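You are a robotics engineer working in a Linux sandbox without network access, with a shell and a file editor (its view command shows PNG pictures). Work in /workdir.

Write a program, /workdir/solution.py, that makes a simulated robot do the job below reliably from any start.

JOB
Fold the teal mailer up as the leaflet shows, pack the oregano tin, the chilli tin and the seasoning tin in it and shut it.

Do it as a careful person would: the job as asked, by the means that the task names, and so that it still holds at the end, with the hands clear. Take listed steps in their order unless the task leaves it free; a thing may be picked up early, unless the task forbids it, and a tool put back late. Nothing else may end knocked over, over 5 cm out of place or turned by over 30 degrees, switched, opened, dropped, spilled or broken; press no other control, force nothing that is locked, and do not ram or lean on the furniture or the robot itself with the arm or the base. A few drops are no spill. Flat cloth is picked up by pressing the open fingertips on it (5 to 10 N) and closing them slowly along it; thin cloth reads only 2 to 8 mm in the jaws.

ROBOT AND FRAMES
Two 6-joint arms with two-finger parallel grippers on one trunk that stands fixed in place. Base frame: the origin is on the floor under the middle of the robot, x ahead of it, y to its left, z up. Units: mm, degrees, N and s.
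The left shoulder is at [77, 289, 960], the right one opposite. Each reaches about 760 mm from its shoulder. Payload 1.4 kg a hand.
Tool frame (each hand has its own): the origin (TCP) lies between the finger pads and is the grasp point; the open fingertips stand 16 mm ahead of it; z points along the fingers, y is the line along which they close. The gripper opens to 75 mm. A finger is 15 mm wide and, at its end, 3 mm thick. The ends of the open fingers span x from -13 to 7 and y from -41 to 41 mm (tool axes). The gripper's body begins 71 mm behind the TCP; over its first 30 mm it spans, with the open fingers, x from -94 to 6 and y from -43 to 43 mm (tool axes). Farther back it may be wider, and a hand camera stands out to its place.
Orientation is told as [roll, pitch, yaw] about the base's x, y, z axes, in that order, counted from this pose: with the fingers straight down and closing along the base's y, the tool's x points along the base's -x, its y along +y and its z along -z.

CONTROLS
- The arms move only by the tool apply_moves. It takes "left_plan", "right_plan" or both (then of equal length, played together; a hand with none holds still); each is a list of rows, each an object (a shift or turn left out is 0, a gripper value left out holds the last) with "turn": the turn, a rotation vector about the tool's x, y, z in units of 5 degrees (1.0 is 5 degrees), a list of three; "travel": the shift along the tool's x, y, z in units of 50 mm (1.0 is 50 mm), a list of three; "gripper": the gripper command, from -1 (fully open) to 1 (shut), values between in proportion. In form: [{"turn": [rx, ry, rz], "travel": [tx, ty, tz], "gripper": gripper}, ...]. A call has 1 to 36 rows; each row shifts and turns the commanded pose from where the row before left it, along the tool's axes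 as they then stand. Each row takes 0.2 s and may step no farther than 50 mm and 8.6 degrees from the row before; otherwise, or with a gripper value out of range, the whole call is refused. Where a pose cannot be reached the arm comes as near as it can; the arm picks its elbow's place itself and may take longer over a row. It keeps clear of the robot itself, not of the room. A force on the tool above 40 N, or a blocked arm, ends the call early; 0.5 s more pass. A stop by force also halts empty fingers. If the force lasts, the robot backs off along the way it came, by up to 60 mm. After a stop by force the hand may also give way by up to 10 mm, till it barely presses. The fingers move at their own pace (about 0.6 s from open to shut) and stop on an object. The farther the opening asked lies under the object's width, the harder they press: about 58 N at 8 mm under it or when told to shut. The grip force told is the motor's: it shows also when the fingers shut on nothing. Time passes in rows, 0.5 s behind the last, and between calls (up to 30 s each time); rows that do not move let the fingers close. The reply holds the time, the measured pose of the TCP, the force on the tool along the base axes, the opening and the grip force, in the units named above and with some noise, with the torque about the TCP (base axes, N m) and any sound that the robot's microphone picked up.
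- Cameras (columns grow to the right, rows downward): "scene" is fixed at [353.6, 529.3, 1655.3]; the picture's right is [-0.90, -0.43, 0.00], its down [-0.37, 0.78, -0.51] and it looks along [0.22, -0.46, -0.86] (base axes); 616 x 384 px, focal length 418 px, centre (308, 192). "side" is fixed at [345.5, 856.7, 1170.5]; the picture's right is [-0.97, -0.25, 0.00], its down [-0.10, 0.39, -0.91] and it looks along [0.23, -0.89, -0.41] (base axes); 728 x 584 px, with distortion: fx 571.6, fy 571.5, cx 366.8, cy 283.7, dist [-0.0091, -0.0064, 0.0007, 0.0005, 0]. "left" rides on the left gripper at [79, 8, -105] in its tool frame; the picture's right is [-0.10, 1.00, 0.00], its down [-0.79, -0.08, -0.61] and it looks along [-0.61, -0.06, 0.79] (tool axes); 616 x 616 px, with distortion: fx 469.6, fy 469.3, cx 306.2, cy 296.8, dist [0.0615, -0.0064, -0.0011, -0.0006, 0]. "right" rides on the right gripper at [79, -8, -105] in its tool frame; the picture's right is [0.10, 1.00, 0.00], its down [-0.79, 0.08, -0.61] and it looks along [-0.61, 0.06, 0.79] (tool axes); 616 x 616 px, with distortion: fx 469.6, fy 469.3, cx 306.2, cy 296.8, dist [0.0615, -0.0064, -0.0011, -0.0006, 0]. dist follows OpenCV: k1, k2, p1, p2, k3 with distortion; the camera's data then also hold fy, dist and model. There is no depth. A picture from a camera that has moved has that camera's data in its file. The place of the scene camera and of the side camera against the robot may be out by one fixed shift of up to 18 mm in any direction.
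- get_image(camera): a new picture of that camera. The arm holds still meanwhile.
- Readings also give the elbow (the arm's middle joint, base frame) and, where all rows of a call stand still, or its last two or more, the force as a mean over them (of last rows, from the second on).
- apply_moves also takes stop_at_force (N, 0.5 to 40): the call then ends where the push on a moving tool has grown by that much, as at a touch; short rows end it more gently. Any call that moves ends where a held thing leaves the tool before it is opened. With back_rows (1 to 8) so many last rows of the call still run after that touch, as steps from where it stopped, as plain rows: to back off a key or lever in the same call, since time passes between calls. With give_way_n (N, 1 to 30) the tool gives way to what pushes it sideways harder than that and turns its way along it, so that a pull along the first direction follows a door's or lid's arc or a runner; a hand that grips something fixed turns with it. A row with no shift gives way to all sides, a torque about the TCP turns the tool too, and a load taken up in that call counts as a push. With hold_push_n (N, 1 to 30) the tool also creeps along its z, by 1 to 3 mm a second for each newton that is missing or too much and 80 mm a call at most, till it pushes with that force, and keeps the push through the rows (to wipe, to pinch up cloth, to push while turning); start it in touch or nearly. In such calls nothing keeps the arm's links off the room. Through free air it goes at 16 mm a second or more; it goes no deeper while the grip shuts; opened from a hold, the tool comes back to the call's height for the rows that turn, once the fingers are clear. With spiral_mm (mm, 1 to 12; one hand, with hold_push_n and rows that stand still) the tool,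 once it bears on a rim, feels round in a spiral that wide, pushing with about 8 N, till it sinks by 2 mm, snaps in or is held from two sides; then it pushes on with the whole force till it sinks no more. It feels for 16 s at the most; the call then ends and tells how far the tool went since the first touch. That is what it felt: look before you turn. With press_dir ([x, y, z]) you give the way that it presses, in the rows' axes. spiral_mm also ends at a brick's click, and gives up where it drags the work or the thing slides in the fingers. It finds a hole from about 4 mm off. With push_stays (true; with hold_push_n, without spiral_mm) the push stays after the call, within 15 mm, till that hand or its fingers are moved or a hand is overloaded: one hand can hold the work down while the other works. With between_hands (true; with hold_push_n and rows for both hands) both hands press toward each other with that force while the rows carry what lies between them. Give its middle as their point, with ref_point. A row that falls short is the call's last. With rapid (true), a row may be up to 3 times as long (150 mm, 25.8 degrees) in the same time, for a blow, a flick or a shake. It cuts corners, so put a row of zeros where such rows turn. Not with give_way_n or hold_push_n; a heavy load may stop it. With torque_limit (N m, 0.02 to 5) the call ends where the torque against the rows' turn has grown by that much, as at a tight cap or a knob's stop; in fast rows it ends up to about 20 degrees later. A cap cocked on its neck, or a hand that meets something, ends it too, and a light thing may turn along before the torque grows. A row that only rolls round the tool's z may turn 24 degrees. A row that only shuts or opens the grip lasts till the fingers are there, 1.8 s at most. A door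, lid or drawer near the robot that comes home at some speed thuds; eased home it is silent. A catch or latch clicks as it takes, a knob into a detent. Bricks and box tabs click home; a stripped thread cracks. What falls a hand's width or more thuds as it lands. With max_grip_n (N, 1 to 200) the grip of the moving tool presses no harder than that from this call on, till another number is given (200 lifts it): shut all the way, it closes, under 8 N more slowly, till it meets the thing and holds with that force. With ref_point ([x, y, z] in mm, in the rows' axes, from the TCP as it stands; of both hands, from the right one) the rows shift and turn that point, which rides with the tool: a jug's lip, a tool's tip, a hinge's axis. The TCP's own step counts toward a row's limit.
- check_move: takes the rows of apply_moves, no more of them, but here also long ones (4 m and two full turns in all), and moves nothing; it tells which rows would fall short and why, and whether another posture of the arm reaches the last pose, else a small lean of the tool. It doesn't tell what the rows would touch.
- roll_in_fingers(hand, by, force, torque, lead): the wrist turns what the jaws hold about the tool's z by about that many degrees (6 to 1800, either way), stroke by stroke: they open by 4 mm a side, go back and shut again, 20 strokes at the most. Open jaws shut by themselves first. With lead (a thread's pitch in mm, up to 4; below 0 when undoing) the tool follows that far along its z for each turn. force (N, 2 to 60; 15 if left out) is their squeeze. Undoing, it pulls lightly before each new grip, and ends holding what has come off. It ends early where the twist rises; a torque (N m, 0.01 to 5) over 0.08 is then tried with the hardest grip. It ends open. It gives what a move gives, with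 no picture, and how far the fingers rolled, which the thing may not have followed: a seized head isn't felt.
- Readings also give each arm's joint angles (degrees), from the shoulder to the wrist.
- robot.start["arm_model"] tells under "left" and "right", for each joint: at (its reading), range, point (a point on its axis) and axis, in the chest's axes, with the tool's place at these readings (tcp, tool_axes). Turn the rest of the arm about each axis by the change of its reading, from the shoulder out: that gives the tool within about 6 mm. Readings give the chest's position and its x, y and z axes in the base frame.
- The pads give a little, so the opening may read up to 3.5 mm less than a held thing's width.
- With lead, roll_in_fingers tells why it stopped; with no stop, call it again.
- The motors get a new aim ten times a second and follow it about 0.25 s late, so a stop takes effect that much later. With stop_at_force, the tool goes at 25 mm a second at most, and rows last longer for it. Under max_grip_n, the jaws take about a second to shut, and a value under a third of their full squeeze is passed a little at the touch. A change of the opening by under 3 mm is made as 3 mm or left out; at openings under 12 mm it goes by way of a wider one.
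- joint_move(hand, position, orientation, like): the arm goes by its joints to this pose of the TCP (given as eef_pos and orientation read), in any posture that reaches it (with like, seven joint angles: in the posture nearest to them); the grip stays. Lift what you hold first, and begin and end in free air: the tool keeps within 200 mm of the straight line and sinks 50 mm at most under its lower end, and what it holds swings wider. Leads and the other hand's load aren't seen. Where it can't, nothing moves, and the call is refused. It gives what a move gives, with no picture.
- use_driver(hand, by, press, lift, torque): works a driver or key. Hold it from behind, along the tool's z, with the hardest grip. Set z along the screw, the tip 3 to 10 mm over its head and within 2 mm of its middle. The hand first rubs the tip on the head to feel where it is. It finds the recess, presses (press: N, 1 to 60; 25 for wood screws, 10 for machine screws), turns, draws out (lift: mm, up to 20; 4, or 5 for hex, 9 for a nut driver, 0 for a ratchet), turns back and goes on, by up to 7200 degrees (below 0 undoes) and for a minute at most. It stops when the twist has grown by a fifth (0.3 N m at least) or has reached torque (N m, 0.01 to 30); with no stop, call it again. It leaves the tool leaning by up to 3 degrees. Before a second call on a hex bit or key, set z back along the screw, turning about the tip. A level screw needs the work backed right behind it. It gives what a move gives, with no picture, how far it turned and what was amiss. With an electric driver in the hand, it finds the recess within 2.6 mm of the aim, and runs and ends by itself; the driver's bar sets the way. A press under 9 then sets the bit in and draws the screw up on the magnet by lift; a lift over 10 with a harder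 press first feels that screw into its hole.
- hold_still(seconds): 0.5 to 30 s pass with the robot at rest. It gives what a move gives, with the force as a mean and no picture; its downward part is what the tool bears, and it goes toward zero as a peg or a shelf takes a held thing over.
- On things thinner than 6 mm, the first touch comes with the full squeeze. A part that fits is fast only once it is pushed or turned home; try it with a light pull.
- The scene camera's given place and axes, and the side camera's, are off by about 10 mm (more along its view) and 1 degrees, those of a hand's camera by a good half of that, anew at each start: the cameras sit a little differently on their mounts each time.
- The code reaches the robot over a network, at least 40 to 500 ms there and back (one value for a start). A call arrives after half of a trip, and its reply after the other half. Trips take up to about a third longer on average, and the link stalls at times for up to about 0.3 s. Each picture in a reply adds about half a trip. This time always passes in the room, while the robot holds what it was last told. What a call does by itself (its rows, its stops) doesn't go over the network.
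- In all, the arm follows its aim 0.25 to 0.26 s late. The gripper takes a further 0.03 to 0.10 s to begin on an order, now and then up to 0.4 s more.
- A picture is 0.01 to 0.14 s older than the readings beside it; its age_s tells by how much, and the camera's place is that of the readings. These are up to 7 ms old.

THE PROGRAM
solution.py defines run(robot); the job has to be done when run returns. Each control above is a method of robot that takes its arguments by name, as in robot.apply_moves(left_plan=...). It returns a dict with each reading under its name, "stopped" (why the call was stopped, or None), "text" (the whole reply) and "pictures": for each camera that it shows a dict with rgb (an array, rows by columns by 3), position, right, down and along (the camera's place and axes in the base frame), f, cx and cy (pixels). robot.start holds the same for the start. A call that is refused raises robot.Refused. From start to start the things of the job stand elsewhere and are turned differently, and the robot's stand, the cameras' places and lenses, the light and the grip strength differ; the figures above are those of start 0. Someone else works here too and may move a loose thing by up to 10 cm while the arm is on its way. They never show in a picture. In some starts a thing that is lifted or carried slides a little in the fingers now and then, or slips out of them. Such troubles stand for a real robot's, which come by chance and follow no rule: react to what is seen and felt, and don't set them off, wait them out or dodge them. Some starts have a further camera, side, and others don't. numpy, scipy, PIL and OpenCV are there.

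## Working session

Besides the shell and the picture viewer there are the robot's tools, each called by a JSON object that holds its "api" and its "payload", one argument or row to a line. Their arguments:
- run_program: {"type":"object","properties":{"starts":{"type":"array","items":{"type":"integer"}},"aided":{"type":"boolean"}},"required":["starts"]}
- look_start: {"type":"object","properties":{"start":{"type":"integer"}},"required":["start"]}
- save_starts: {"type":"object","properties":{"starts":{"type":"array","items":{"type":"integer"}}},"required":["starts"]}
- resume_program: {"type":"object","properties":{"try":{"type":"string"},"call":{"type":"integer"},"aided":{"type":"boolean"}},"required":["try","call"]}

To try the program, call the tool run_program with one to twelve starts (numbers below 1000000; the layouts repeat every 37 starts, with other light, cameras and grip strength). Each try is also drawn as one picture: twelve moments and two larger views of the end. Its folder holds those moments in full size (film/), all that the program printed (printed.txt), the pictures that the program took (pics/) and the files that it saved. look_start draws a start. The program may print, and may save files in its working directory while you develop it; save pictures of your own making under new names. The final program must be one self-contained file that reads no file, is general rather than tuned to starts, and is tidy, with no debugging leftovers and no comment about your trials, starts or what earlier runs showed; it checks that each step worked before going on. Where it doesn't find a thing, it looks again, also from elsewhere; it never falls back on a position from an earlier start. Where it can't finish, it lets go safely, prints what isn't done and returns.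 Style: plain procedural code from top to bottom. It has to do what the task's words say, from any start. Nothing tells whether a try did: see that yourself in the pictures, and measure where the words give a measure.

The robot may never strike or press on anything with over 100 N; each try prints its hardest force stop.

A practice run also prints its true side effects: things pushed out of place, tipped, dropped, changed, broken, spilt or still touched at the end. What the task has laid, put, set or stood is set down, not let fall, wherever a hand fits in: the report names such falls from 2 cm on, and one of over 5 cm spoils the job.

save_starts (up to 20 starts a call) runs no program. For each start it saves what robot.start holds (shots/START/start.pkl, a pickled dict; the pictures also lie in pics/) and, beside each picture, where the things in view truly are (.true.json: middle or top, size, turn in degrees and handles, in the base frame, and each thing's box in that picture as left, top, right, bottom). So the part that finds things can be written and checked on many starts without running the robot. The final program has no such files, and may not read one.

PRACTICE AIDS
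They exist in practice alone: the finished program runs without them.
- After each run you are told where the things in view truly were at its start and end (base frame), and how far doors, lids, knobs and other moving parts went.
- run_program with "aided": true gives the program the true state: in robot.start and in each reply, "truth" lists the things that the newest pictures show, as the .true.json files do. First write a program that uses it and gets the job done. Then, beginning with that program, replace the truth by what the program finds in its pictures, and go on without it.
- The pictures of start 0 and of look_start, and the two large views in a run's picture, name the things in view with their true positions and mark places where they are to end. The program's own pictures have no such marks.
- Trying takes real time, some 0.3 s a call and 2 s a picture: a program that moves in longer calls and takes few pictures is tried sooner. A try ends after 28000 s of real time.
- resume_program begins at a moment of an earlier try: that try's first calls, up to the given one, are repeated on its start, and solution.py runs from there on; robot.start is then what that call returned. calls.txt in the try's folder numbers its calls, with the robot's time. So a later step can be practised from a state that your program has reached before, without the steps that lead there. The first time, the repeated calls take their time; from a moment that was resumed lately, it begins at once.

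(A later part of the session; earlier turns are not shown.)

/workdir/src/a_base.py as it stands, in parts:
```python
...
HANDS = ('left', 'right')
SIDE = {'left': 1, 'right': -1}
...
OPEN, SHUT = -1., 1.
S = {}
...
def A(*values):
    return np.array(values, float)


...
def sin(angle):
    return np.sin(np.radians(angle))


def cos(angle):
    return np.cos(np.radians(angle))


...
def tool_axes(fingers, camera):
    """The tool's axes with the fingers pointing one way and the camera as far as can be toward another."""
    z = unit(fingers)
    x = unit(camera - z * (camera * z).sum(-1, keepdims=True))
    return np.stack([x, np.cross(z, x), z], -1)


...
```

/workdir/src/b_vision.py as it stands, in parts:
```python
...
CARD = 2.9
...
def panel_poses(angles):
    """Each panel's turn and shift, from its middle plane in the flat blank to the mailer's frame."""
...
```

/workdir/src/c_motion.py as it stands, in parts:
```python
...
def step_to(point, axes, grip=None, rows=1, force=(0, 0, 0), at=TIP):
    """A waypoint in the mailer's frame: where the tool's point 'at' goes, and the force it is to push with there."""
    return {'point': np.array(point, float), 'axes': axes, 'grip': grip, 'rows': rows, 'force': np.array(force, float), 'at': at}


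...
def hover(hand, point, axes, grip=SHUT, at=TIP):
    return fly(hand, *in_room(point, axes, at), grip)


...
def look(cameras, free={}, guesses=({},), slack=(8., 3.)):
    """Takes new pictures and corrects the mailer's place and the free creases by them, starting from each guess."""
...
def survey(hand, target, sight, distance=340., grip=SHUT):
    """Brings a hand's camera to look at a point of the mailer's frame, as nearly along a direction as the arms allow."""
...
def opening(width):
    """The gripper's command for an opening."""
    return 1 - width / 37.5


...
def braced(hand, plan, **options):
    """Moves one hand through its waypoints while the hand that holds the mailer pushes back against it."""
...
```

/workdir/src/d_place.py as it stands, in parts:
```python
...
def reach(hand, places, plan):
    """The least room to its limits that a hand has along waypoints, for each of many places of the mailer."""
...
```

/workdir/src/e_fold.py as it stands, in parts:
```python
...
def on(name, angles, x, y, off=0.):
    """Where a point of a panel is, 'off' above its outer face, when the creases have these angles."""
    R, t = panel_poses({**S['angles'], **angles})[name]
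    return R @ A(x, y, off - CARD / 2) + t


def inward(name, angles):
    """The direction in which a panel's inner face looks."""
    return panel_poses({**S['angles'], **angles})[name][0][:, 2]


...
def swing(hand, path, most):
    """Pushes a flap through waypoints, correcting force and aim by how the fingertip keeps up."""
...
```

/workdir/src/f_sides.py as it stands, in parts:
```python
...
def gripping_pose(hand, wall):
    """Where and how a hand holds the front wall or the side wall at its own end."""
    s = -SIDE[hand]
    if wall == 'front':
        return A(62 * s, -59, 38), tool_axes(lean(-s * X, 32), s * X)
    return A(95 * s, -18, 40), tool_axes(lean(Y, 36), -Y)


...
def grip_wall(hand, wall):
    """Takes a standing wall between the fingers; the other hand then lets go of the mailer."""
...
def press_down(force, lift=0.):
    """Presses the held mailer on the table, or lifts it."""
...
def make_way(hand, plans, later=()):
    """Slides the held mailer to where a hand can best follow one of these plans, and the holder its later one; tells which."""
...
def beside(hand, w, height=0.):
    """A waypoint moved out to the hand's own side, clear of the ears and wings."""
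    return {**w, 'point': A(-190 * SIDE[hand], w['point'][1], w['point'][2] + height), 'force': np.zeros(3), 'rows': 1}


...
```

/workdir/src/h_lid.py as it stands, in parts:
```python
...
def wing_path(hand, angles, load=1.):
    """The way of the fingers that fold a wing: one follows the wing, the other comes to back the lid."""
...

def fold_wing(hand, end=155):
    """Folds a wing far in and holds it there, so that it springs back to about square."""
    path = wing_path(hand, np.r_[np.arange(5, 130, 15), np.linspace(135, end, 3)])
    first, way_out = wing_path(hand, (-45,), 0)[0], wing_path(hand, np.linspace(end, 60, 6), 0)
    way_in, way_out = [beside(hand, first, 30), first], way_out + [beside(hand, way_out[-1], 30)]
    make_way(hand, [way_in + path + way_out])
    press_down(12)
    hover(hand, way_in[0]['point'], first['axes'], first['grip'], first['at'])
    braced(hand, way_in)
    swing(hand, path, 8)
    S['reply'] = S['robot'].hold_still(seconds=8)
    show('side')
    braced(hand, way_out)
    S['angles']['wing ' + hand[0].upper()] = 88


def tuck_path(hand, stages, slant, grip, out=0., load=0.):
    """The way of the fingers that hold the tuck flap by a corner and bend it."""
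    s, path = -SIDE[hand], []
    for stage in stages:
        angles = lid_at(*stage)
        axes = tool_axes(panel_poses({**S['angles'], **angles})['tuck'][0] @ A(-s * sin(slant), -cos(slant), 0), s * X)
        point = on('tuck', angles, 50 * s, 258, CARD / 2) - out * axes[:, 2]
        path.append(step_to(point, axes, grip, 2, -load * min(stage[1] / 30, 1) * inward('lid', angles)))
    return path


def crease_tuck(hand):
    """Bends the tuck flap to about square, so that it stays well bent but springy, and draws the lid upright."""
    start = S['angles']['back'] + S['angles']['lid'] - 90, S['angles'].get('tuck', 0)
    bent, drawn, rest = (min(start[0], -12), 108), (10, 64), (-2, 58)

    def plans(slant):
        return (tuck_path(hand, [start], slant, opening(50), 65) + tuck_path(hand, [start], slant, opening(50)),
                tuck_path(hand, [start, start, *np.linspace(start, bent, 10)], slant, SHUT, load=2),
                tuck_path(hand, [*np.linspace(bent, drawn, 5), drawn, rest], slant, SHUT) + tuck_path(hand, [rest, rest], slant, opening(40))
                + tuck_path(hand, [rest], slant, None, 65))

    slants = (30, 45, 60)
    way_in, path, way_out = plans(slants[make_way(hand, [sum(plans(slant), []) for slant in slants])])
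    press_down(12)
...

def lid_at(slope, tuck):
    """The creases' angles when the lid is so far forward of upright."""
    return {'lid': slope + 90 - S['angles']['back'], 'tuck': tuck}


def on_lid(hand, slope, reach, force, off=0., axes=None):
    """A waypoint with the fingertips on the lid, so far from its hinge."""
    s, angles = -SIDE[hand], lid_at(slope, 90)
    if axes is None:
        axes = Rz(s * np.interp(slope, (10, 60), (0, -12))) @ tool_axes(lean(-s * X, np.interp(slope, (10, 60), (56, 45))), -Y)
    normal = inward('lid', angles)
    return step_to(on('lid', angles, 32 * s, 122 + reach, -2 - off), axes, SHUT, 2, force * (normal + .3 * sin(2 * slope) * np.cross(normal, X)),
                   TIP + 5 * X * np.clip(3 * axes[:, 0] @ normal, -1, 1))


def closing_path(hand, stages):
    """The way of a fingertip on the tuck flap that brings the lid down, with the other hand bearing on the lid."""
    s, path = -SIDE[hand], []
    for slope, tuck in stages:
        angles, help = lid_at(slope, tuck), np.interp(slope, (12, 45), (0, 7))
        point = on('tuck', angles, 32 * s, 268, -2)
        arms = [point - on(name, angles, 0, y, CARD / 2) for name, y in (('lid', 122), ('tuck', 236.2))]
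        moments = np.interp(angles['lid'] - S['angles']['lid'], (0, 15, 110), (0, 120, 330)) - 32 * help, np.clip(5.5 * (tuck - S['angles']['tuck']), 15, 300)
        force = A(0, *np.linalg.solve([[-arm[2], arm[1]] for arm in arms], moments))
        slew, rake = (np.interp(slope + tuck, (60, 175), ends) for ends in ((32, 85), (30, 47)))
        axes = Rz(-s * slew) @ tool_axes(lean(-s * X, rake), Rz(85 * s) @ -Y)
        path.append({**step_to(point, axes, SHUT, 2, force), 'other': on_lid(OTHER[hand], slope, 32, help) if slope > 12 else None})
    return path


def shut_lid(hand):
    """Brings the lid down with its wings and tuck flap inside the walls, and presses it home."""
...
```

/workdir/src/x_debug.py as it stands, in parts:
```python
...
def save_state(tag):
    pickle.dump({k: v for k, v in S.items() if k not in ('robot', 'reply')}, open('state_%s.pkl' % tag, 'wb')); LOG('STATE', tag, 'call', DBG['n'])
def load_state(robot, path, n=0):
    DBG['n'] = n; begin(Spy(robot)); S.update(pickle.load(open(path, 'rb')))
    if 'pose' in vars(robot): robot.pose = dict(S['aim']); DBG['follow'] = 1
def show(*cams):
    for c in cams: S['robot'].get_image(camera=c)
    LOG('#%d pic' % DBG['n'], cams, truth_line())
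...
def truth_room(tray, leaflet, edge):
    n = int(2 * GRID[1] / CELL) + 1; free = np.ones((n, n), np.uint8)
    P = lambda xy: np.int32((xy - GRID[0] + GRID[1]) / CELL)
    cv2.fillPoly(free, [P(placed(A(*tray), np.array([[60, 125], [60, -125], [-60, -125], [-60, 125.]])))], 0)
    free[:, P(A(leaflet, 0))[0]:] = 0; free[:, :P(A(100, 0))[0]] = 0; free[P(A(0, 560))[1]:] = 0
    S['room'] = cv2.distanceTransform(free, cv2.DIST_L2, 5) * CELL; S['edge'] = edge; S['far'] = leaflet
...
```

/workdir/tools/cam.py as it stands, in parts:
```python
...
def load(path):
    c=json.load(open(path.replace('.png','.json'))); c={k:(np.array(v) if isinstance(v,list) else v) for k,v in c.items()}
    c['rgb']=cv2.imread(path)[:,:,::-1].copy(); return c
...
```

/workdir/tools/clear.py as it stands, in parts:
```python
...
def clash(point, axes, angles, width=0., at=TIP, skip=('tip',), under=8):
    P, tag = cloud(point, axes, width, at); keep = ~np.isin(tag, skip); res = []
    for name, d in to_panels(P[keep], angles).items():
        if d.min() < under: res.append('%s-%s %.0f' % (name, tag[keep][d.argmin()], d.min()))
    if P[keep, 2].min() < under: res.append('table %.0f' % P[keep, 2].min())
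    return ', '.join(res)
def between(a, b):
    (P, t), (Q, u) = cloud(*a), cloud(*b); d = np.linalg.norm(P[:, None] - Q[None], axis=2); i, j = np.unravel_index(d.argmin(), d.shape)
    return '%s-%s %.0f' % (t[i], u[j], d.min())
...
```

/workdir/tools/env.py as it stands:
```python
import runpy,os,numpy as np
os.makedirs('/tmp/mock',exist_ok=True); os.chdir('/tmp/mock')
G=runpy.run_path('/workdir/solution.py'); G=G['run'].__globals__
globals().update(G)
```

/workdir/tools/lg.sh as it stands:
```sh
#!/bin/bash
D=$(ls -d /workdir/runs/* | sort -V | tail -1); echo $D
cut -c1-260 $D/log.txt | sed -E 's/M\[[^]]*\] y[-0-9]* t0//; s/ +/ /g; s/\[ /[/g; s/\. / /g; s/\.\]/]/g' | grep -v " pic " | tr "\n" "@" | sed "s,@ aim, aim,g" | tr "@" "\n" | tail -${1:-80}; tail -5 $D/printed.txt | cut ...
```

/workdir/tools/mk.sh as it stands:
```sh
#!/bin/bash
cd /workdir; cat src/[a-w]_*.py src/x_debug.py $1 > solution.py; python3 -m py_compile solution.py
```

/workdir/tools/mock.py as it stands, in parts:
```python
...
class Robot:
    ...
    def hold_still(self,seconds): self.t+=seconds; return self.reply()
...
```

```bash
cd /workdir && tools/lg.sh 200 | sed -E 's/ aim \[[^]]*\]//; s/(be|fe|in|out|top)[RL][=~][-0-9]* //g; s/front[=~][0-9]* //' | cut -c1-230
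```

```text
/workdir/runs/042_start12
#354 t660 R[99.3 -21.6 35.2] F[3 -3 7] w9 | 
#355 t662 L[-96.6 -19.2 98.3] F[2 6 -0] w40 | heard: click, click
#356 t666 L[-95 -19.1 40.6] F[0 0 0] w9 | 
#357 t668 R[93.7 -12.4 36.5] F[-1 2 3] w9 | 
#358 t670 R[94.4 -15.3 100.1] F[-2 4 -0] w34 | 
#360 t673 R[100.9 -26.9 244.4] F[2 -7 -5] w0 | back=89 lid=-24 
#361 t674 R[104.4 -28.3 250.6] F[-4 10 3] w0 | back=89 lid=-24 
#362 look 126/138 moved [2 -6.2 0.1] sd [1.6 1.2 0.3] back=86(0.8) lid=-21(1.3) tuck=-1(2.4) wing L=-1(1.3) wing R=0(1.8) | back=89 lid=-24 topR~80
STATE a call 362
make_way right 0 [380 140 -95] 13.6
#363 t676 L[-97 -19.8 42.6] F[-0 2 -1] w9 | M[393 127 743] y-82 t1 back=89 lid=-24 
#364 t678 L[-108.7 -0.4 43.7] F[-2 -4 2] w9 | M[388 137 743] y-95 t1 back=89 lid=-24 
#365 t680 L[-96.4 -21.9 39.9] F[0 -1 4] w9 | back=89 lid=-24 
#366 t682 L[-95.6 -23.6 37.5] F[0 2 10] w9 | back=89 lid=-24 
#367 t684 R[193.3 137.8 119.3] F[-1 -9 1] w60 | back=89 lid=-24 
#368 t686 L[-96 -25.3 37.1] F[0 -4 13] w9 R[113.7 137.3 91.7] F[1 2 -0] w60 | back=89 lid=-24 
#369 t687 L[-96.1 -23.4 37.9] F[0 -5 17] w9 R[125.8 103.3 99.1] F[-1 10 -2] w60 | back=89 lid~-24 wR=2  f 2.1 lag -7.6 [-1.8 8 -1.2]
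#370 t689 L[-94.8 -24 37.9] F[-1 -3 15] w9 R[124.1 99.1 102.6] F[1 4 -1] w60 | back=89 lid~-24 wR=4  f 1.7 lag -3.0 [-1.6 4 -0.5]
#371 t690 L[-95 -23.9 38.2] F[1 1 13] w9 R[118.1 96.3 107.4] F[-3 7 -4] w60 | back=90 lid~-24 wR=6  f 1.6 lag -0.1 [0.7 -0.9 -1.2]
#372 t691 L[-94.6 -24 38 ] F[-0 -2 13] w9 R[114.1 92 110.5] F[-0 5 -1] w60 | back=90 lid~-24 wR=7  f 2.0 lag 2.6 [-1.2 -3.2 -0.7]
#373 t692 L[-94.2 -24.1 38.2] F[-0 -2 13] w9 R[104.1 88.4 115 ] F[3 2 -1] w60 | back=91 lid=-9 wR=6  f 2.9 lag 0.5 [0.9 -4.3 -1.9]
#374 t694 L[-94.4 -24.1 38.1] F[0 -3 12] w9 R[93.6 84.6 117.3] F[-1 11 -2] w60 | back=91 lid=-5 wR=7  f 3.4 lag -2.0 [2.3 -3.3 -2.4]
#375 t695 L[-93.9 -24.2 37.9] F[-0 -2 14] w9 R[86.6 80.6 118.3] F[0 4 -1] w53 | back=91 lid=-4 wR=8  f 3.4 lag 0.4 [-0.4 -3.1 -1.2]
#376 t696 L[-93.6 -24.1 37.9] F[-1 -3 15] w9 R[73.7 74.8 120.9] F[0 4 -1] w45 | back~91 wR=9  f 3.6 lag -2.6 [2.6 0.2 -2.7]
#377 t697 L[-93.7 -24.1 37.8] F[-1 -3 14] w9 R[66.4 70.2 122.5] F[3 -1 1] w35 | back~91 wR=8  f 2.9 lag -1.1 [1.1 3.2 -4.1]
#378 t699 L[-94 -24.3 37.8] F[-1 -1 16] w9 R[59.8 73.2 122 ] F[6 -9 1] w31 | back~91 wR=5  f 2.3 lag -2.6 [2.6 1.6 -4.5]
#379 t700 L[-95 -24.7 37.6] F[-0 -2 13] w9 R[57.5 75.3 117.4] F[1 -3 0] w26 | back~91 lid=-3 wR=4  f 1.2 lag -0.6 [0.6 1.1 -1.2]
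#380 t701 L[-95.3 -25.2 37.3] F[-1 -4 14] w9 R[56 77.9 113.1] F[1 -2 0] w20 | back~91 lid=-6 wR=3  f 0.3 lag 1.4 [-1.4 0.5 1.7]
#383 t714 L[-96 -24.9 37.5] F[-2 -2 13] w9 R[189.9 84.2 136.7] F[-1 -4 -2] w60 | back=91 lid=-9 
#385 t718 R[101.3 -22.1 263.5] F[-4 5 3] w0 | back=91 lid=-9 
#386 t719 R[96.9 -20.7 255 ] F[3 -3 -3] w0 | back=91 lid=-9 
#387 look 15/141 moved [0.6 -6.5 1.3] sd [2.7 1.9 1 ] back=88(1.8) lid=-18(2.8) wing R=88(8.0) | back=91 lid=-9 topR~80
STATE b call 387
#388 t722 R[96.4 -20.6 101.6] F[1 -1 3] w40 | back~91 lid~-9 
#389 t726 R[94 -20.2 38.9] F[2 -1 0] w9 | back~91 lid~-9 
#390 t728 L[-96.1 -21.8 40 ] F[-0 -7 3] w9 | back~91 lid~-9 
#391 t731 L[-95.2 -20.3 112.3] F[-0 6 -0] w34 | back~91 lid~-9 
#393 t734 L[-88.5 -35.7 258.2] F[-0 5 3] w0 | back=91 lid=-9 
#394 look 20/107 moved [0.8 -0.9 -0.2] sd [3.2 2.3 0.9] back=87(1.8) lid=-18(3.7) wing L=-1(4.0) | back=91 lid=-9 topR=80
make_way left 0 [380 140 -53] 13.1
#395 t737 R[94.6 -21.2 41.5] F[2 0 -1] w9 | M[387 135 743] y-96 t1 back=91 lid=-9 
#396 t740 R[88.9 45.4 42 ] F[4 -4 1] w9 | M[386 128 743] y-54 t1 back=91 lid=-9 
#397 t742 R[95.7 -24.3 37.4] F[0 -1 5] w9 | back=91 lid=-9 
#398 t743 R[94.1 -25.2 34.4] F[-1 5 11] w9 | back=91 lid=-9 
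#399 t747 L[-191 140.3 118.6] F[1 1 1] w60 | back=91 lid=-9 
#400 t748 L[-111.6 138.9 86.1] F[-3 4 -0] w60 R[94.7 -28.2 34.1] F[-0 -1 12] w9 | back=91 lid=-9 
#401 t750 L[-123 103.4 98.8] F[-1 2 -5] w60 R[94.8 -27.2 34.7] F[2 -4 12] w9 | back=91 lid~-9  f 2.1 lag -7.7 [-1 7.8 -1.2]
#402 t751 L[-122.7 97.8 104 ] F[-3 6 -3] w60 R[94.2 -27.5 34.9] F[1 -2 12] w9 | back=91 lid~-9  f 1.7 lag -5.2 [0 5.2 -2.2]
#403 t752 L[-118.6 94 107.6] F[-1 1 -0] w60 R[93.8 -27.5 35 ] F[1 -1 12] w9 | back=91 lid~-9  f 1.2 lag -1.7 [-0.2 1.3 -1.7]
#404 t754 L[-111.8 88.2 111 ] F[-3 7 -2] w60 R[93.8 -27.8 34.7] F[1 -4 14] w9 | back=91 lid~-9 wL=2  f 1.3 lag -1.6 [-1.2 0.5 -1.6]
#405 t755 L[-104 84.4 113.3] F[-2 4 -1] w60 R[93.3 -27.4 34.4] F[1 -1 14] w9 | back~91 lid=-7 wL=5  f 1.5 lag -1.0 [-1.2 -0.8 -1.2]
#406 t756 L[-94.4 83.3 114.2] F[-2 3 -1] w60 R[94.6 -28.2 34.4] F[1 -3 12] w9 | back~91 lid=-5 wL=6  f 1.7 lag -1.3 [-1.7 -2.6 -0.3]
#407 t758 L[-85 79.2 115.2] F[-2 1 -2] w53 R[93 -27.6 34.5] F[1 0 12] w9 | back~91 lid=-3 wL=7  f 1.9 lag -1.4 [-1.4 -2.5 0.9]
#408 t759 L[-75.8 76 118.2] F[-0 2 -1] w45 R[93 -27.7 34.4] F[0 1 13] w9 | back~91 lid=-2 wL=7  f 1.8 lag -1.0 [-1 -1.8 -1 ]
#409 t760 L[-67.5 74 118.8] F[-0 2 -0] w35 R[93 -27.7 34.4] F[1 1 14] w9 | back~91 lid=-2 wL=6  f 1.3 lag -0.4 [-0.4 -1.1 -1 ]
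#410 t761 L[-63.2 74.2 119.3] F[-2 5 -1] w31 R[93.4 -28.3 34.2] F[2 -1 13] w9 | back~91 lid=-3 wL=4  f 0.8 lag 0.4 [0.4 0.1 -2.4]
#411 t762 L[-59.2 73.4 115.1] F[-0 -5 1] w26 R[93.8 -27.7 34.5] F[-1 1 12] w9 | back~91 lid=-3 wL=4  f 0.3 lag 0.9 [0.9 2.7 0.7]
#412 t764 L[-55.5 75.9 114 ] F[-2 -1 1] w20 R[94.8 -28 34.2] F[-1 1 11] w9 | back~91 lid=-6 wL=2  f 0.0 lag 0.9 [0.9 2.5 0.7]
#415 t777 L[-190.9 86.4 143.1] F[4 -2 -1] w60 R[94.6 -28.1 34.2] F[1 -1 14] w9 | back=91 lid=-9 
#417 t784 L[-73.7 -31.1 266.7] F[4 1 2] w0 | back=91 lid=-9 
#418 look 19/154 moved [2.5 -1.9 0.5] sd [2.9 2.4 1 ] back=87(1.8) lid=-18(3.4) wing L=88(8.0) tuck=-1(4.7) | back=91 lid=-9 topR=80
STATE c call 418
```

```bash
cd /workdir
python3 - <<'E'
p='/workdir/src/h_lid.py'; t=open(p).read()
a=t.index('def fold_wing'); b=t.index('def lid_at')
t=t[:a]+'''def fold_wing(hand, end=155):
    """Squeezes a bent wing far in and holds it there, so that it springs back to about square."""
    path = wing_path(hand, np.r_[np.arange(55, 130, 14), np.linspace(135, end, 3)])
    way_out = wing_path(hand, np.linspace(end, 60, 6), 0)
    way_out.append(beside(hand, way_out[-1], 30))
    make_way(hand, [path + way_out])
    press_down(12)
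    hover(hand, way_out[-1]['point'], path[0]['axes'], path[0]['grip'], path[0]['at'])
    braced(hand, [{**way_out[-2], 'point': way_out[-2]['point'] - 15 * SIDE[hand] * X}])
    swing(hand, path, 8)
    S['reply'] = S['robot'].hold_still(seconds=8)
    show('side')
    braced(hand, way_out)
    S['angles']['wing ' + hand[0].upper()] = 88


def flap_path(hand, name, stages, slant, grip, out=0., load=0.):
    """The way of the fingers that hold a wing or the tuck flap; a stage is the lid's slope and the flap's angle."""
    s, path = -SIDE[hand], []
    for slope, angle in stages:
        angles = {**lid_at(slope), name: angle}
        axes = tool_axes(panel_poses({**S['angles'], **angles})[name][0] @ A(-s * sin(slant), -cos(slant), 0), s * X if name == 'tuck' else -Z)
        point = on(name, angles, *((50 * s, 258) if name == 'tuck' else (108 * s, 184)), CARD / 2) - out * axes[:, 2]
        path.append(step_to(point, axes, grip, 2, -load * min(angle / 30, 1) * inward('lid', angles)))
    return path


def crease_flap(hand, name, end):
    """Takes a wing or the tuck flap between the fingers and bends it, and leaves the lid about upright."""
    start = S['angles']['back'] + S['angles']['lid'] - 90, S['angles'].get(name, 0)
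    bent, rest = (min(start[0], -12), end), (-3 if name == 'tuck' else -10, .54 * end)
    drawn = [(10, 64)] * 2 if name == 'tuck' else [rest]

    def plans(slant):
        way = lambda stages, grip, **more: flap_path(hand, name, stages, slant, grip, **more)
        return (way([start], opening(50), out=60) + way([start], opening(50)),
                way([start, start, *np.linspace(start, bent, 10)], SHUT, load=2 * (name == 'tuck')),
                way([*np.linspace(bent, drawn[0], 4), *drawn, rest], SHUT) + way([rest, rest], opening(40)) + way([rest], None, out=60))

    slants = (30, 45, 60)
    way_in, path, way_out = plans(slants[make_way(hand, [sum(plans(slant), []) for slant in slants])])
    press_down(12)
    hover(hand, way_in[0]['point'], way_in[0]['axes'], way_in[0]['grip'])
    braced(hand, way_in + path)
    S['reply'] = S['robot'].hold_still(seconds=3)
    show('side')
    braced(hand, way_out)
    S['angles'].update({**lid_at(rest[0]), name: rest[1]})


'''+t[b:]
t=t.replace('''def lid_at(slope, tuck):
    """The creases' angles when the lid is so far forward of upright."""
    return {'lid': slope + 90 - S['angles']['back'], 'tuck': tuck}''','''def lid_at(slope):
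    """The lid's crease when the lid is so far forward of upright."""
    return {'lid': slope + 90 - S['angles']['back']}''')
t=t.replace("lid_at(slope, 90)","lid_at(slope)").replace("lid_at(slope, tuck), np","{**lid_at(slope), 'tuck': tuck}, np")
t=t.replace("""        axes = tool_axes(panel_poses({**S['angles'], **angles})[name][0] @ A(-s * sin(slant), -cos(slant), 0), s * X if name == 'tuck' else -Z)
""","""        axes = panel_poses({**S['angles'], **angles})[name][0] @ tool_axes(A(-s * sin(slant), -cos(slant), 0), s * X)
""")
open(p,'w').write(t)
E
cat > exp/e25.py <<'E'


def look_lid(hand, free, guesses=({},)):
    survey(hand, A(0, 50, 100), A(.5 * SIDE[hand], .45, -.75))
    lid = S['angles']['lid']
    return look([hand], {'back': 2., 'lid': 8., **free}, [{**g, 'lid': lid + d} for g in guesses for d in (-10, 0, 10)], slack=(4., 1.5))


def run(robot):
    load_state(robot, '/workdir/runs/042_start12/state_a.pkl', 362)
    S['angles'].update(back=89, lid=-24)
    crease_flap('right', 'wing R', 100); show('side'); save_state('a')
    fold_wing('right'); show('side')
    look_lid('right', {'wing R': 8.}, [{'wing R': a} for a in (70, 90)]); save_state('b')
    grip_wall('right', 'side'); show('side')
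    look_lid('left', {'wing L': 4.})
    crease_flap('left', 'wing L', 100); show('side')
    fold_wing('left'); show('side')
    look_lid('left', {'wing L': 8., 'tuck': 5.}, [{'wing L': a} for a in (70, 90)]); save_state('c')
    crease_flap('left', 'tuck', 108); show('side')
    look_lid('left', {'wing L': 4., 'tuck': 8.}); save_state('d')
    if 'pose' in vars(robot):
        shut_lid('left')
E
tools/mk.sh exp/e25.py; python3 tools/mock.py 12 | tail -8; grep -E "make_way|reach" /tmp/mock/log.txt | cut -c1-200
cat > /tmp/t7.py <<'E'
exec(open('/workdir/tools/env.py').read()); exec(open('/workdir/tools/clear.py').read())
S.update(pickle.load(open('/workdir/runs/042_start12/state_a.pkl','rb'))); S['angles'].update(back=89,lid=-10)
H=gripping_pose('left','side')
for slant in (30,45,60):
  for name,st in (('wing R',[(-10,0),(-12,50),(-12,100)]),('tuck',[(-10,0),(-12,60),(-12,108),(10,64)])):
    if name=='tuck': S['angles'].update({'wing R':90,'wing L':90})
    else: S['angles'].update({'wing R':0,'wing L':0})
    for (sl,a),w in zip(st,flap_path('right',name,st,slant,SHUT)):
        c=clash(w['point'],w['axes'],{**S['angles'],**lid_at(sl),name:a},3,under=8)
        print(slant,name,a,', '.join(x for x in c.split(', ') if not x.startswith(name+'-finger')),'|',between((w['point'],w['axes']),H))
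E
python3 /tmp/t7.py
```

```text
call 83 right margin (-3.0, 1, [40.0, 15.0, 142.0, 2.0, 112.0, 37.0], [305.0, -142.0, 775.0])
call 84 right margin (-3.4, 1, [40.0, 15.0, 142.0, 2.0, 112.0, 37.0], [304.0, -142.0, 774.0])
call 85 right margin (-3.9, 1, [40.0, 15.0, 143.0, 2.0, 112.0, 37.0], [302.0, -143.0, 774.0])
call 86 right margin (-4.4, 1, [40.0, 15.0, 143.0, 2.0, 111.0, 37.0], [301.0, -143.0, 773.0])
call 88 right margin (-1.1, 0, [40.0, 15.0, 142.0, 1.0, 112.0, 38.0], [309.0, -138.0, 779.0])
call 104 left margin (-7.5, 3, [61.0, 14.0, 132.0, -3.0, 123.0, 48.0], [302.0, -6.0, 844.0])
call 106 left margin (1.5, 5, [52.0, 27.0, 112.0, 26.0, 108.0, 43.0], [310.0, 17.0, 807.0])
sim time 202.50000000000006 calls 108
make_way right 2 [380. 140. -95.] 13.6
make_way right 0 [ 320.  160. -116.] 13.4
make_way left 0 [360. 140. -74.] 12.0
make_way left 0 [340.  80. -67.] 13.6
make_way left 1 [580.   0. -46.] 5.1
make_way left 0 [420.   0. -95.] 12.0
30 wing R 0 tuck-finger 1 | rail-rail 149
30 wing R 50 tuck-finger 2 | rail-rail 139
30 wing R 100 lid-finger 8, tuck-finger -1 | cam-cyl 93
30 tuck 0  | tip-rail 127
30 tuck 60  | rail-cyl 84
30 tuck 108 wing R-finger 6 | finger-rail 60
30 tuck 64  | finger-cyl 72
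45 wing R 0  | tip-rail 171
45 wing R 50  | rail-rail 148
45 wing R 100  | rail-rail 84
45 tuck 0  | tip-rail 129
45 tuck 60  | rail-cyl 115
45 tuck 108 wing R-finger 0 | finger-rail 91
45 tuck 64  | tip-rail 100
60 wing R 0  | tip-rail 172
60 wing R 50  | rail-rail 157
60 wing R 100  | rail-rail 80
60 tuck 0  | tip-rail 130
60 tuck 60  | tip-rail 116
60 tuck 108 wing R-finger -0 | tip-rail 111
60 tuck 64  | tip-rail 101
```

```bash
cd /workdir && sed -i 's/((50 \* s, 258)/((38 * s, 258)/' src/h_lid.py && tools/mk.sh exp/e25.py && cat > /tmp/t6.py <<'E'
exec(open('/tmp/t5.py').read().split('for hand in HANDS')[0])
truth_room((430,-305,-90),900,100); S['angles'].update(back=89,lid=-10)
def table(name,hand,plan):
    print(name,hand,'rows y=100,180; blocks x=360,420,480; cols yaw -130..-18 by 16')
    for y in (100,180):
        print('   ',*[np.int32(reach(hand,np.array([(x,y,a) for a in np.arange(-130,-17,16.)]),plan)) for x in (360,420,480)])
for h in HANDS:
  for sl in (30,50):
    table('start %d'%sl,h,flap_path(h,'tuck',[(-10,0)],sl,SHUT,60)+flap_path(h,'tuck',[(-10,0)],sl,SHUT))
    table('end %d'%sl,h,flap_path(h,'tuck',[(-12,50),(-12,108)],sl,SHUT)+flap_path(h,'tuck',[(-3,58)],sl,SHUT,60))
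E
python3 /tmp/t6.py
```

```text
start 30 left rows y=100,180; blocks x=360,420,480; cols yaw -130..-18 by 16
    [-35 -32 -28  -2  12  24  28   4] [-58 -45 -28 -20   4  20  32  34] [-84 -72 -54 -33 -12  12  28  37]
    [-40 -37 -33  -9   4  15  24   4] [-50 -40 -30 -26  -4  12  25  33] [-77 -67 -53 -34 -17   4  22  33]
end 30 left rows y=100,180; blocks x=360,420,480; cols yaw -130..-18 by 16
    [ -29  -34  -39  -41  -38  -36  -54 -133] [-17 -20 -24 -26 -25 -23 -27 -95] [-10  -8 -12 -14 -13 -12 -12 -40]
    [ -42  -40  -48  -55  -55  -50  -49 -108] [-34 -25 -29 -33 -35 -32 -31 -47] [-31 -12 -15 -19 -20 -19 -17 -23]
start 50 left rows y=100,180; blocks x=360,420,480; cols yaw -130..-18 by 16
    [-45 -39 -18   8  30  44  14  -8] [-67 -46 -29  -1  27  44  44  21] [-95 -74 -47 -15  20  44  55  49]
    [-50 -46 -35  -7  12  29  14  -8] [-63 -47 -37 -22  10  33  44  21] [-92 -75 -52 -25   1  32  47  51]
end 50 left rows y=100,180; blocks x=360,420,480; cols yaw -130..-18 by 16
    [-55 -27 -33 -42 -48 -45 -39 -51] [-54 -15 -19 -25 -29 -29 -26 -25] [-54 -14  -7 -12 -16 -17 -14 -12]
    [-137  -57  -39  -48  -61  -67  -59  -52] [-121  -49  -23  -28  -36  -40  -38  -33] [-99 -43 -10 -15 -20 -23 -23 -19]
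start 30 right rows y=100,180; blocks x=360,420,480; cols yaw -130..-18 by 16
    [  34   19   -6  -30  -54  -74  -91 -103] [  20   -2  -28  -53  -77  -97 -113 -123] [  -1  -26  -52  -78 -101 -121 -135 -145]
    [  22    1  -23  -49  -74  -97 -116 -130] [   2  -19  -44  -71  -96 -119 -136 -149] [ -18  -41  -68  -94 -119 -141 -158 -169]
end 30 right rows y=100,180; blocks x=360,420,480; cols yaw -130..-18 by 16
    [-14  -5  -5  -7  -6  -4  -1 -15] [  0   2   0   0   0   3   4 -21] [ 10   9   8   7   9   3 -16 -39]
    [ -9  -5   4   5   5   6   7 -12] [  4  15  12  11  11   4 -13 -34] [  0   8  10   6  -3 -17 -36 -58]
start 50 right rows y=100,180; blocks x=360,420,480; cols yaw -130..-18 by 16
    [  44   54   36   -3  -37  -70  -96 -116] [  65   43   11  -27  -63  -95 -120 -139] [  44   18  -15  -54  -90 -121 -145 -162]
    [  44   48   21  -13  -52  -88 -118 -141] [  48   25   -2  -38  -77 -112 -141 -162] [  26    2  -27  -64 -103 -138 -165 -185]
end 50 right rows y=100,180; blocks x=360,420,480; cols yaw -130..-18 by 16
    [-18  -8 -10  -8  -4   0 -19 -58] [  0  -2  -2   0   4   8 -28 -61] [  7   5   5   8  13 -12 -47 -79]
    [-18  -4   2   2   6  11  -9 -44] [ 11   9   8   9  13  -1 -34 -69] [ 19  16  15  17   0 -27 -61 -95]
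```

```bash
cd /workdir && python3 - <<'E'
t=open('/tmp/t6.py').read().split('for h in HANDS')[0]+'''
for h in HANDS:
  for sl in (25,45):
   for b in ((-28,90),(-38,98)):
    table('all %d %s'%(sl,b),h,flap_path(h,'tuck',[(-10,0),(-3,50)],sl,SHUT,55)+flap_path(h,'tuck',[(-10,0),(-20,50),b,(8,52)],sl,SHUT))
'''
exec(t)
E
```

```text
all 25 (-28, 90) left rows y=100,180; blocks x=360,420,480; cols yaw -130..-18 by 16
    [-33 -30 -27  -4   6   6  -2  -9] [-54 -43 -29 -20  -1  14  25  19] [-80 -69 -55 -37 -16   2  20  24]
    [-38 -35 -32  -9   2   6  -2  -9] [-44 -37 -29 -25  -7   8  20  20] [-71 -63 -52 -36 -18  -4  15  26]
all 25 (-38, 98) left rows y=100,180; blocks x=360,420,480; cols yaw -130..-18 by 16
    [-33 -30 -27  -4   6   6  -2  -9] [-54 -43 -29 -20  -1  14  25  19] [-80 -69 -55 -37 -16   2  20  24]
    [-38 -35 -32  -9   2   6  -2  -9] [-44 -37 -29 -25  -7   8  20  20] [-71 -63 -52 -36 -18  -4  15  26]
all 45 (-28, 90) left rows y=100,180; blocks x=360,420,480; cols yaw -130..-18 by 16
    [-42 -36 -17   8   3  -8 -12 -16] [-63 -44 -27  -3  18  21  17  13] [-91 -72 -47 -18  14  32  37  27]
    [-59 -43 -30  -5   2  -8 -12 -16] [-61 -44 -34 -23   8  12  16  13] [-86 -71 -51 -25  -2  23  29  33]
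all 45 (-38, 98) left rows y=100,180; blocks x=360,420,480; cols yaw -130..-18 by 16
    [-42 -36 -17   8   3  -8 -12 -16] [-63 -44 -27  -3  18  21  17  13] [-91 -72 -47 -18  14  32  38  27]
    [-59 -43 -30  -5   2  -8 -12 -16] [-61 -44 -34 -23   8  12  17  13] [-86 -71 -51 -25  -2  23  29  32]
all 25 (-28, 90) right rows y=100,180; blocks x=360,420,480; cols yaw -130..-18 by 16
    [  6   6 -13 -36 -57 -74 -88 -98] [   8  -13  -36  -59  -79  -96 -109 -117] [ -14  -36  -60  -83 -103 -119 -131 -138]
    [   0  -10  -33  -56  -79  -98 -114 -126] [ -10  -31  -54  -78 -100 -119 -134 -144] [ -31  -53  -77 -101 -122 -141 -155 -164]
all 25 (-38, 98) right rows y=100,180; blocks x=360,420,480; cols yaw -130..-18 by 16
    [  6   6 -13 -36 -57 -74 -88 -98] [   8  -13  -36  -59  -79  -96 -109 -117] [ -14  -36  -60  -83 -103 -119 -131 -138]
    [   0  -10  -33  -56  -79  -98 -114 -126] [ -10  -31  -54  -78 -100 -119 -134 -144] [ -31  -53  -77 -101 -122 -141 -155 -164]
all 45 (-28, 90) right rows y=100,180; blocks x=360,420,480; cols yaw -130..-18 by 16
    [  -8    3   19   -7  -40  -69  -93 -111] [  21   33    1  -33  -66  -94 -117 -133] [  33    7  -24  -59  -92 -120 -141 -157]
    [  -8    3   11  -22  -57  -89 -116 -137] [  21   15  -12  -46  -81 -113 -138 -158] [  15   -8  -36  -72 -106 -137 -162 -180]
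all 45 (-38, 98) right rows y=100,180; blocks x=360,420,480; cols yaw -130..-18 by 16
    [  -8    3   19   -7  -40  -69  -93 -111] [  21   33    1  -33  -66  -94 -117 -133] [  33    7  -24  -59  -92 -120 -141 -157]
    [  -8    3   11  -22  -57  -89 -116 -137] [  21   15  -12  -46  -81 -113 -138 -158] [  15   -8  -36  -72 -106 -137 -162 -180]
```

```bash
cd /workdir && python3 - <<'E'
p='/workdir/src/h_lid.py'; t=open(p).read()
t=t.replace("""    bent, rest = (min(start[0], -12), end), (-3 if name == 'tuck' else -10, .54 * end)
    drawn = [(10, 64)] * 2 if name == 'tuck' else [rest]""","""    bent, drawn, rest = ((-36, 100), (9, 54), (-3, 52)) if name == 'tuck' else ((min(start[0], -12), 100), (-10, 54), (-10, 54))""")
t=t.replace("*np.linspace(bent, drawn[0], 4), *drawn, rest]","*np.linspace(bent, drawn, 5), drawn, rest]").replace("def crease_flap(hand, name, end)","def crease_flap(hand, name)")
t=t.replace("slants = (30, 45, 60)","slants = (28, 44) if name == 'tuck' else (45, 60)").replace("out=60","out=55")
open(p,'w').write(t)
E
sed -i "s/', 10[08])/')/" exp/e25.py; tools/mk.sh exp/e25.py; python3 tools/mock.py 12 | tail -1; grep -E "make_way|reach" /tmp/mock/log.txt | cut -c1-200
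```

```text
sim time 197.9000000000001 calls 108
make_way right 1 [380. 140. -95.] 13.6
make_way right 0 [ 320.  160. -116.] 13.4
make_way left 0 [360. 140. -74.] 12.0
make_way left 0 [340.  80. -67.] 13.6
make_way left 1 [360.  20. -81.] 12.9
make_way left 0 [420.  20. -95.] 12.5
```

{"api": "resume_program", "payload": {
  "try": "runs/042_start12",
  "call": 362,
  "aided": true
}}

```text
start 12: the program ran to its end; ended at 857 s after 79 calls; force stops 0; side effects: gift right side is still touched; gift right inner is still touched; picture: runs/043_start12/film.png
truly, at the start (base frame, mm): teal mailer middle [379.0, 58.0, 741.0], turned -66.0 degrees; oregano tin middle [316.0, -319.0, 753.0], turned -66.0 degrees; teal mailer inside top [383.0, 60.0, 743.0], turned -66.0 degrees; chilli tin middle [390.0, -296.0, 753.0], turned -83.0 degrees; seasoning tin middle [465.0, -273.0, 753.0], turned -69.0 degrees; teal mailer front wall middle [297.0, 21.0, 741.0], turned to 0.0 degrees (shut 90.0, open 0.0); teal mailer left front ear middle [248.0, 132.0, 741.0], turned to -0.0 degrees (shut 90.0, open 0.0); teal mailer left outer wall middle [326.0, 177.0, 741.0], turned to -0.0 degrees (shut 90.0, open 0.0); teal mailer right front ear middle [348.0, -89.0, 741.0], turned to -0.0 degrees (shut 90.0, open 0.0); teal mailer left wall top middle [312.0, 209.0, 741.0], turned to 0.0 degrees (shut 90.0, open 0.0); narrow packing tray middle [390.0, -296.0, 745.0], turned -73.0 degrees; teal mailer right outer wall middle [433.0, -60.0, 741.0], turned to -0.0 degrees (shut 90.0, open 0.0); teal mailer back wall middle [462.0, 96.0, 741.0], turned to -0.0 degrees (shut 90.0, open 0.0); teal mailer left inner wall middle [297.0, 240.0, 741.0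], turned to 0.0 degrees (shut 90.0, open 0.0); teal mailer left back ear middle [411.0, 206.0, 741.0], turned to 0.0 degrees (shut 90.0, open 0.0); teal mailer right wall top middle [447.0, -92.0, 741.0], turned to 0.0 degrees (shut 90.0, open 0.0)
truly, at the end (base frame, mm): teal mailer middle [410.0, 93.0, 741.0], turned -61.0 degrees; oregano tin middle [316.0, -319.0, 753.0], turned -66.0 degrees; teal mailer inside top [413.0, 95.0, 743.0], turned -61.0 degrees; chilli tin middle [390.0, -296.0, 753.0], turned -83.0 degrees; seasoning tin middle [465.0, -273.0, 753.0], turned -69.0 degrees; teal mailer right front ear middle [426.0, -6.0, 772.0], turned to 89.6 degrees (shut 90.0, open 0.0); teal mailer right wall top middle [455.0, 10.0, 805.0], turned to 79.7 degrees (shut 90.0, open 0.0); teal mailer right inner wall middle [454.0, 13.0, 775.0], turned to 100.7 degrees (shut 90.0, open 0.0); teal mailer right outer wall middle [457.0, 7.0, 773.0], turned to 90.0 degrees (shut 90.0, open 0.0); teal mailer right back ear middle [484.0, 25.0, 772.0], turned to 89.6 degrees (shut 90.0, open 0.0); teal mailer front wall middle [358.0, 65.0, 773.0], turned to 89.6 degrees (shut 90.0, open 0.0); teal mailer right lid wing middle [492.0, 33.0, 865.0], turned to 78.0 degrees (shut 90.0, open 0.0); teal mailer back wall middle [461.0, 121.0, 773.0], turned to 90.0 degrees (shut 90.0, open 0.0); teal mailer lid middle [467.0, 125.0, 862.0], turned to -6.7 degrees (shut 90.0, open 0.0); teal mailer tuck flap middle [454.0, 117.0, 936.0], turned to 58.5 degrees (shut 90.0, open 0.0); teal mailer left lid wing middle [403.0, 195.0, 865.0], turned to 77.0 degrees (shut 90.0, open 0.0)
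truly, parts that move: teal mailer front wall turns from 90 (shut) to 0 (open) degrees: 0 at the start, 0 to 89.6 on the way, 89.6 at the end; teal mailer left front ear turns from 90 (shut) to 0 (open) degrees: -0 at the start, -0 to 90 on the way, 89.5 at the end; teal mailer left outer wall turns from 90 (shut) to 0 (open) degrees: -0 at the start, -0 to 90.4 on the way, 89.6 at the end; teal mailer right front ear turns from 90 (shut) to 0 (open) degrees: -0 at the start, -0 to 90 on the way, 89.6 at the end; teal mailer left wall top turns from 90 (shut) to 0 (open) degrees: 0 at the start, 0 to 81.2 on the way, 81.1 at the end; teal mailer right outer wall turns from 90 (shut) to 0 (open) degrees: -0 at the start, -0 to 90.4 on the way, 90 at the end; teal mailer back wall turns from 90 (shut) to 0 (open) degrees: -0 at the start, -0 to 90.4 on the way, 90 at the end; teal mailer left inner wall turns from 90 (shut) to 0 (open) degrees: 0 at the start, 0 to 99.6 on the way, 98.2 at the end
```

```bash
cd /workdir && tools/lg.sh 200 | sed -E 's/ aim \[[^]]*\]//; s/(be|fe|in|out|top)[RL][=~][-0-9]* //g; s/front[=~][0-9]* //; s/ F\[[^]]*\]//g' | cut -c1-200
```

```text
/workdir/runs/043_start12
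make_way right 1 [380 140 -95] 13.6
#363 t677 L[-97.5 -19.6 42.9] w9 | M[393 127 743] y-82 t1 back=89 lid=-24 
#364 t678 L[-108.9 -0.4 43.9] w9 | M[388 137 743] y-95 t1 back=89 lid=-24 
#365 t680 L[-95.9 -22.1 39.7] w9 | back=89 lid=-24 
#366 t682 L[-96.2 -23.5 37.6] w9 | back=89 lid=-24 
#367 t684 R[158.5 96.9 148.5] w50 | back=89 lid=-24 
#368 t692 L[-95.9 -25.1 37.5] w9 R[85.3 64.8 137.5] w2 | back~89 lid=-26 wR=98 
#371 t702 L[-95.8 -25 37.5] w9 R[127.5 22.5 164.2] w40 | back=89 lid~-26 wR=54 
STATE a call 372
make_way right 0 [381.3 141.1 -94.6] 14.0
#373 t705 L[-95.8 -25 37.5] w9 | back=89 lid~-26 wR=54 
#374 t708 R[189.3 66.9 148.9] w60 | back=89 lid=-19 wR=54 
#375 t709 L[-96.5 -25.4 37.4] w9 R[126.2 70 119.7] w60 | back=89 lid~-19 wR=54 
#376 t711 L[-94.7 -23.7 38.4] w9 R[105.9 59.8 121.3] w60 | back~89 lid~-19 wR=68  f 3.6 lag -9.9 [3.7 11 -6.2]
#377 t712 L[-94.4 -23.9 38.2] w9 R[97.9 62.3 120.7] w60 | back~89 lid=-19 wR=76  f 3.1 lag -5.5 [4 4.4 -4.3]
#378 t713 L[-94.2 -24.1 37.4] w9 R[91.7 64.5 118.9] w60 | back~89 lid=-19 wR=84  f 2.6 lag -1.8 [1.8 -0.2 -1.7]
#379 t714 L[-93.7 -24.1 37.5] w9 R[82.1 62.2 119.9] w52 | back~89 lid=-20 wR=96  f 2.6 lag -2.5 [2.5 -2.3 -1.6]
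#380 t716 L[-94.3 -24.4 37.5] w9 R[74.7 59.1 119.7] w44 | back~89 lid=-22 wR=106  f 2.3 lag -1.3 [1.3 -1.7 -1.1]
#381 t717 L[-95.1 -23.9 37.7] w9 R[72.4 63.6 119.7] w34 | M[391 137 743] y-95 t1 back~89 lid=-21 wR=113  f 1.8 lag 4.3 [-4.3 -7.5 -1 ]
#382 t718 L[-95.5 -24.1 37.6] w9 R[69 66.6 119.9] w30 | M[392 138 743] y-94 t1 back~89 lid=-20 wR=117  f 2.1 lag 6.2 [-6.2 -8.8 -1.2]
#383 t720 L[-96.2 -24.1 37.6] w9 R[65.4 70 120.8] w26 | M[394 139 743] y-93 t1 back~89 lid=-19 wR=123  f 2.4 lag 7.1 [-7.1 -10.1 -2.3]
#384 t721 L[-96.9 -24 37.5] w9 R[62.5 73 121.3] w20 | M[396 140 744] y-92 t1 back~89 lid=-17 wR=132  f 2.5 lag 7.8 [-7.8 -10.6 -3.3]
#387 t734 L[-98.6 -24.3 37.4] w9 R[192.5 68.4 142.3] w60 | back=90 lid=-19 wR=78 
#389 t738 R[101.7 -21.3 262.8] w0 | back=90 lid=-19 wR=78 
#390 t739 R[97 -21.7 257.4] w0 | back=90 lid=-19 wR=78 
#391 look 97/134 moved [-3.2 -3.3 1.8] sd [1.8 1.3 0.4] back=91(0.9) lid=-19(1.2) wing R=77(0.8) | back=90 lid=-19 wR=78
STATE b call 391
#392 t742 R[96.2 -19.9 101.7] w40 | back~90 lid~-19 wR=78 
#393 t747 R[93.5 -19.1 39.6] w9 | back~90 lid~-19 wR=78 
#394 t748 L[-95.7 -15.2 40.3] w9 | back~90 lid~-19 wR=78 
#395 t751 L[-96.3 -21.4 110.3] w34 | back~90 lid~-19 wR=78 
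#397 t755 L[-88.7 -34.5 254.2] w0 | back=90 lid=-19 wR=78 
#398 look 76/90 moved [-1 -0.2 0.5] sd [1.8 1.4 0.4] back=89(1.2) lid=-17(1.6) wing L=1(1.5) | back=90 lid=-19 wR=78
make_way left 0 [380 120 -67] 13.2
#399 t758 R[94.9 -19.9 40.5] w9 | back=90 lid=-19 wR=78 
#400 t760 R[122.5 23 41.1] w9 | back=90 lid=-19 wR=78 
#401 t762 R[96 -22 38.2] w9 | back=90 lid=-19 wR=78 
#402 t764 R[95.2 -24 35.2] w9 | back=90 lid=-19 wR=78 
#403 t766 L[-147.9 92.9 161.7] w50 | back=90 lid=-19 wR=78 
#404 t773 L[-81.8 54.5 131.1] w2 R[96.6 -26.3 35 ] w9 | back~90 lid=-19 wL=98 wR=78 
#407 t783 L[-123.3 30.4 167.7] w40 R[96.7 -26.3 35 ] w9 | back=89 lid~-19 wL=54 wR=78 
make_way left 0 [380 120 -60] 13.8
#409 t786 R[96.6 -21.5 40.7] w9 | back=89 lid~-19 wL=54 wR=78 
#410 t787 R[101.3 -12.4 42.8] w9 | M[392 111 743] y-61 t1 back=89 lid=-19 wL=54 wR=78 
#411 t789 R[96.2 -24.6 38.7] w9 | back=90 lid=-19 wL=54 wR=78 
#412 t790 R[95.2 -24.7 35.1] w9 | back=90 lid=-19 wL=54 wR=78 
#413 t794 L[-192.3 71.3 145.1] w60 | back=90 lid=-19 wL=54 wR=78 
#414 t795 L[-125.5 69.7 114.5] w60 R[95.1 -27 35.1] w9 | back~90 lid~-19 wL=54 wR=78 
#415 t796 L[-109.9 60.8 115 ] w60 R[93.6 -25.3 35.8] w9 | back~90 lid~-19 wL=66 wR=78  f 3.6 lag -5.6 [-0.1 9.6 -0.7]
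#416 t798 L[-99.6 64.3 115.2] w60 R[93.5 -25.5 35.6] w9 | back~90 lid~-19 wL=76 wR=78  f 3.1 lag -3.4 [-2.9 2.1 0.6]
#417 t799 L[-91.3 65.7 116.8] w60 R[93.3 -25.5 35.8] w9 | back~90 lid=-19 wL=85 wR~78  f 2.9 lag -2.3 [-2.5 -1.7 -0.2]
#418 t800 L[-82.6 61.7 117.5] w52 R[93.5 -25.8 35.5] w9 | back~90 lid=-20 wL=97 wR~78  f 2.8 lag -2.3 [-2.3 -2.1 0.1]
#419 t802 L[-76.3 61.4 117.8] w44 R[93.9 -26 35.5] w9 | back~90 lid=-20 wL=106 wR~78  f 2.5 lag 0.0 [0 -4.2 0.4]
#420 t803 L[-70.9 65.3 119.3] w34 R[95.4 -26.4 35 ] w9 | M[395 111 742] y-63 t1 back~90 lid=-17 wL=113 wR~78  f 2.2 lag 2.5 [2.5 -9.2 -0.6]
#421 t804 L[-67.4 68.1 119.7] w31 R[96 -26.1 35.1] w9 | M[396 111 743] y-63 t1 back~90 lid=-16 wL=117 wR=78  f 2.3 lag 4.1 [4.1 -10.4 -1.2]
#422 t805 L[-63.2 71.8 120.2] w26 R[96.8 -26.3 35.2] w9 | M[399 111 743] y-65 t1 back~90 lid=-14 wL=123 wR=78  f 2.4 lag 4.5 [4.5 -11.9 -1.8]
#423 t806 L[-62.1 73.5 120.1] w20 R[97.5 -26 35.2] w9 | M[400 110 743] y-65 t1 back~90 lid=-12 wL=130 wR=78  f 2.4 lag 7.2 [7.2 -11.1 -2.2]
#426 t820 L[-189.6 71.2 144.9] w60 R[100.4 -26.8 35 ] w9 | back=90 lid=-18 wL=77 wR=78 
#428 t825 L[-83.6 -25.4 261.2] w0 | back=90 lid=-18 wL=77 wR=78 
#429 look 94/134 moved [8.8 2.6 -2.9] sd [1.6 1.4 0.4] back=89(1.6) lid=-17(2.6) wing L=77(0.6) tuck=-1(2.1) | back=90 lid=-18 wL=77 wR=78
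STATE c call 429
make_way left 1 [400 100 -60] 13.7
#430 t828 R[94.7 -21.5 39.6] w9 | back=90 lid=-18 wL=77 wR=78 
#431 t830 R[114.8 -13.1 42 ] w9 | M[409 93 743] y-61 t1 back=90 lid=-18 wL=77 wR=78 
#432 t832 R[94.1 -25.9 38.2] w9 | back=90 lid=-18 wL=77 wR=78 
#433 t834 R[94.1 -23.7 35.1] w9 | back=90 lid=-18 wL=77 wR=78 
#434 t836 L[-78.5 113.9 231 ] w50 | back=90 lid=-18 wL=77 wR=78 
#435 t843 L[-39.7 107.9 165.3] w2 R[94.8 -28.1 34.4] w9 | back=88 lid=-36 tuck=102 wL=77 wR=78 
#438 t853 L[-76 22.5 219 ] w40 R[95.5 -27.1 34.9] w9 | back=90 lid=-7 tuck=58 wL=77 wR=78 
#440 t856 L[-87 -42.6 251.8] w0 | back=90 lid=-7 tuck=58 wL=77 wR=78 
#441 look 61/87 moved [3.2 -1 -0.2] sd [1.6 1.6 0.4] back=90(1.2) lid=-6(1.9) wing L=76(0.5) tuck=52(8.0) | back=90 lid=-7 tuck=58 wL=77 wR=78
STATE d call 441
```

```bash
cd /workdir
cat > exp/e26.py <<'E'


def run(robot):
    load_state(robot, '/workdir/runs/043_start12/state_d.pkl', 441)
    S['angles'].update(tuck=57)
    shut_lid('left'); show('side', 'left'); save_state('z')
E
tools/mk.sh exp/e26.py; python3 tools/mock.py 12 | tail -1; grep -E "make_way|reach" /tmp/mock/log.txt | cut -c1-200
```

```text
sim time 46.59999999999999 calls 34
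make_way left 0 [420. 100. -95.] 13.0
```

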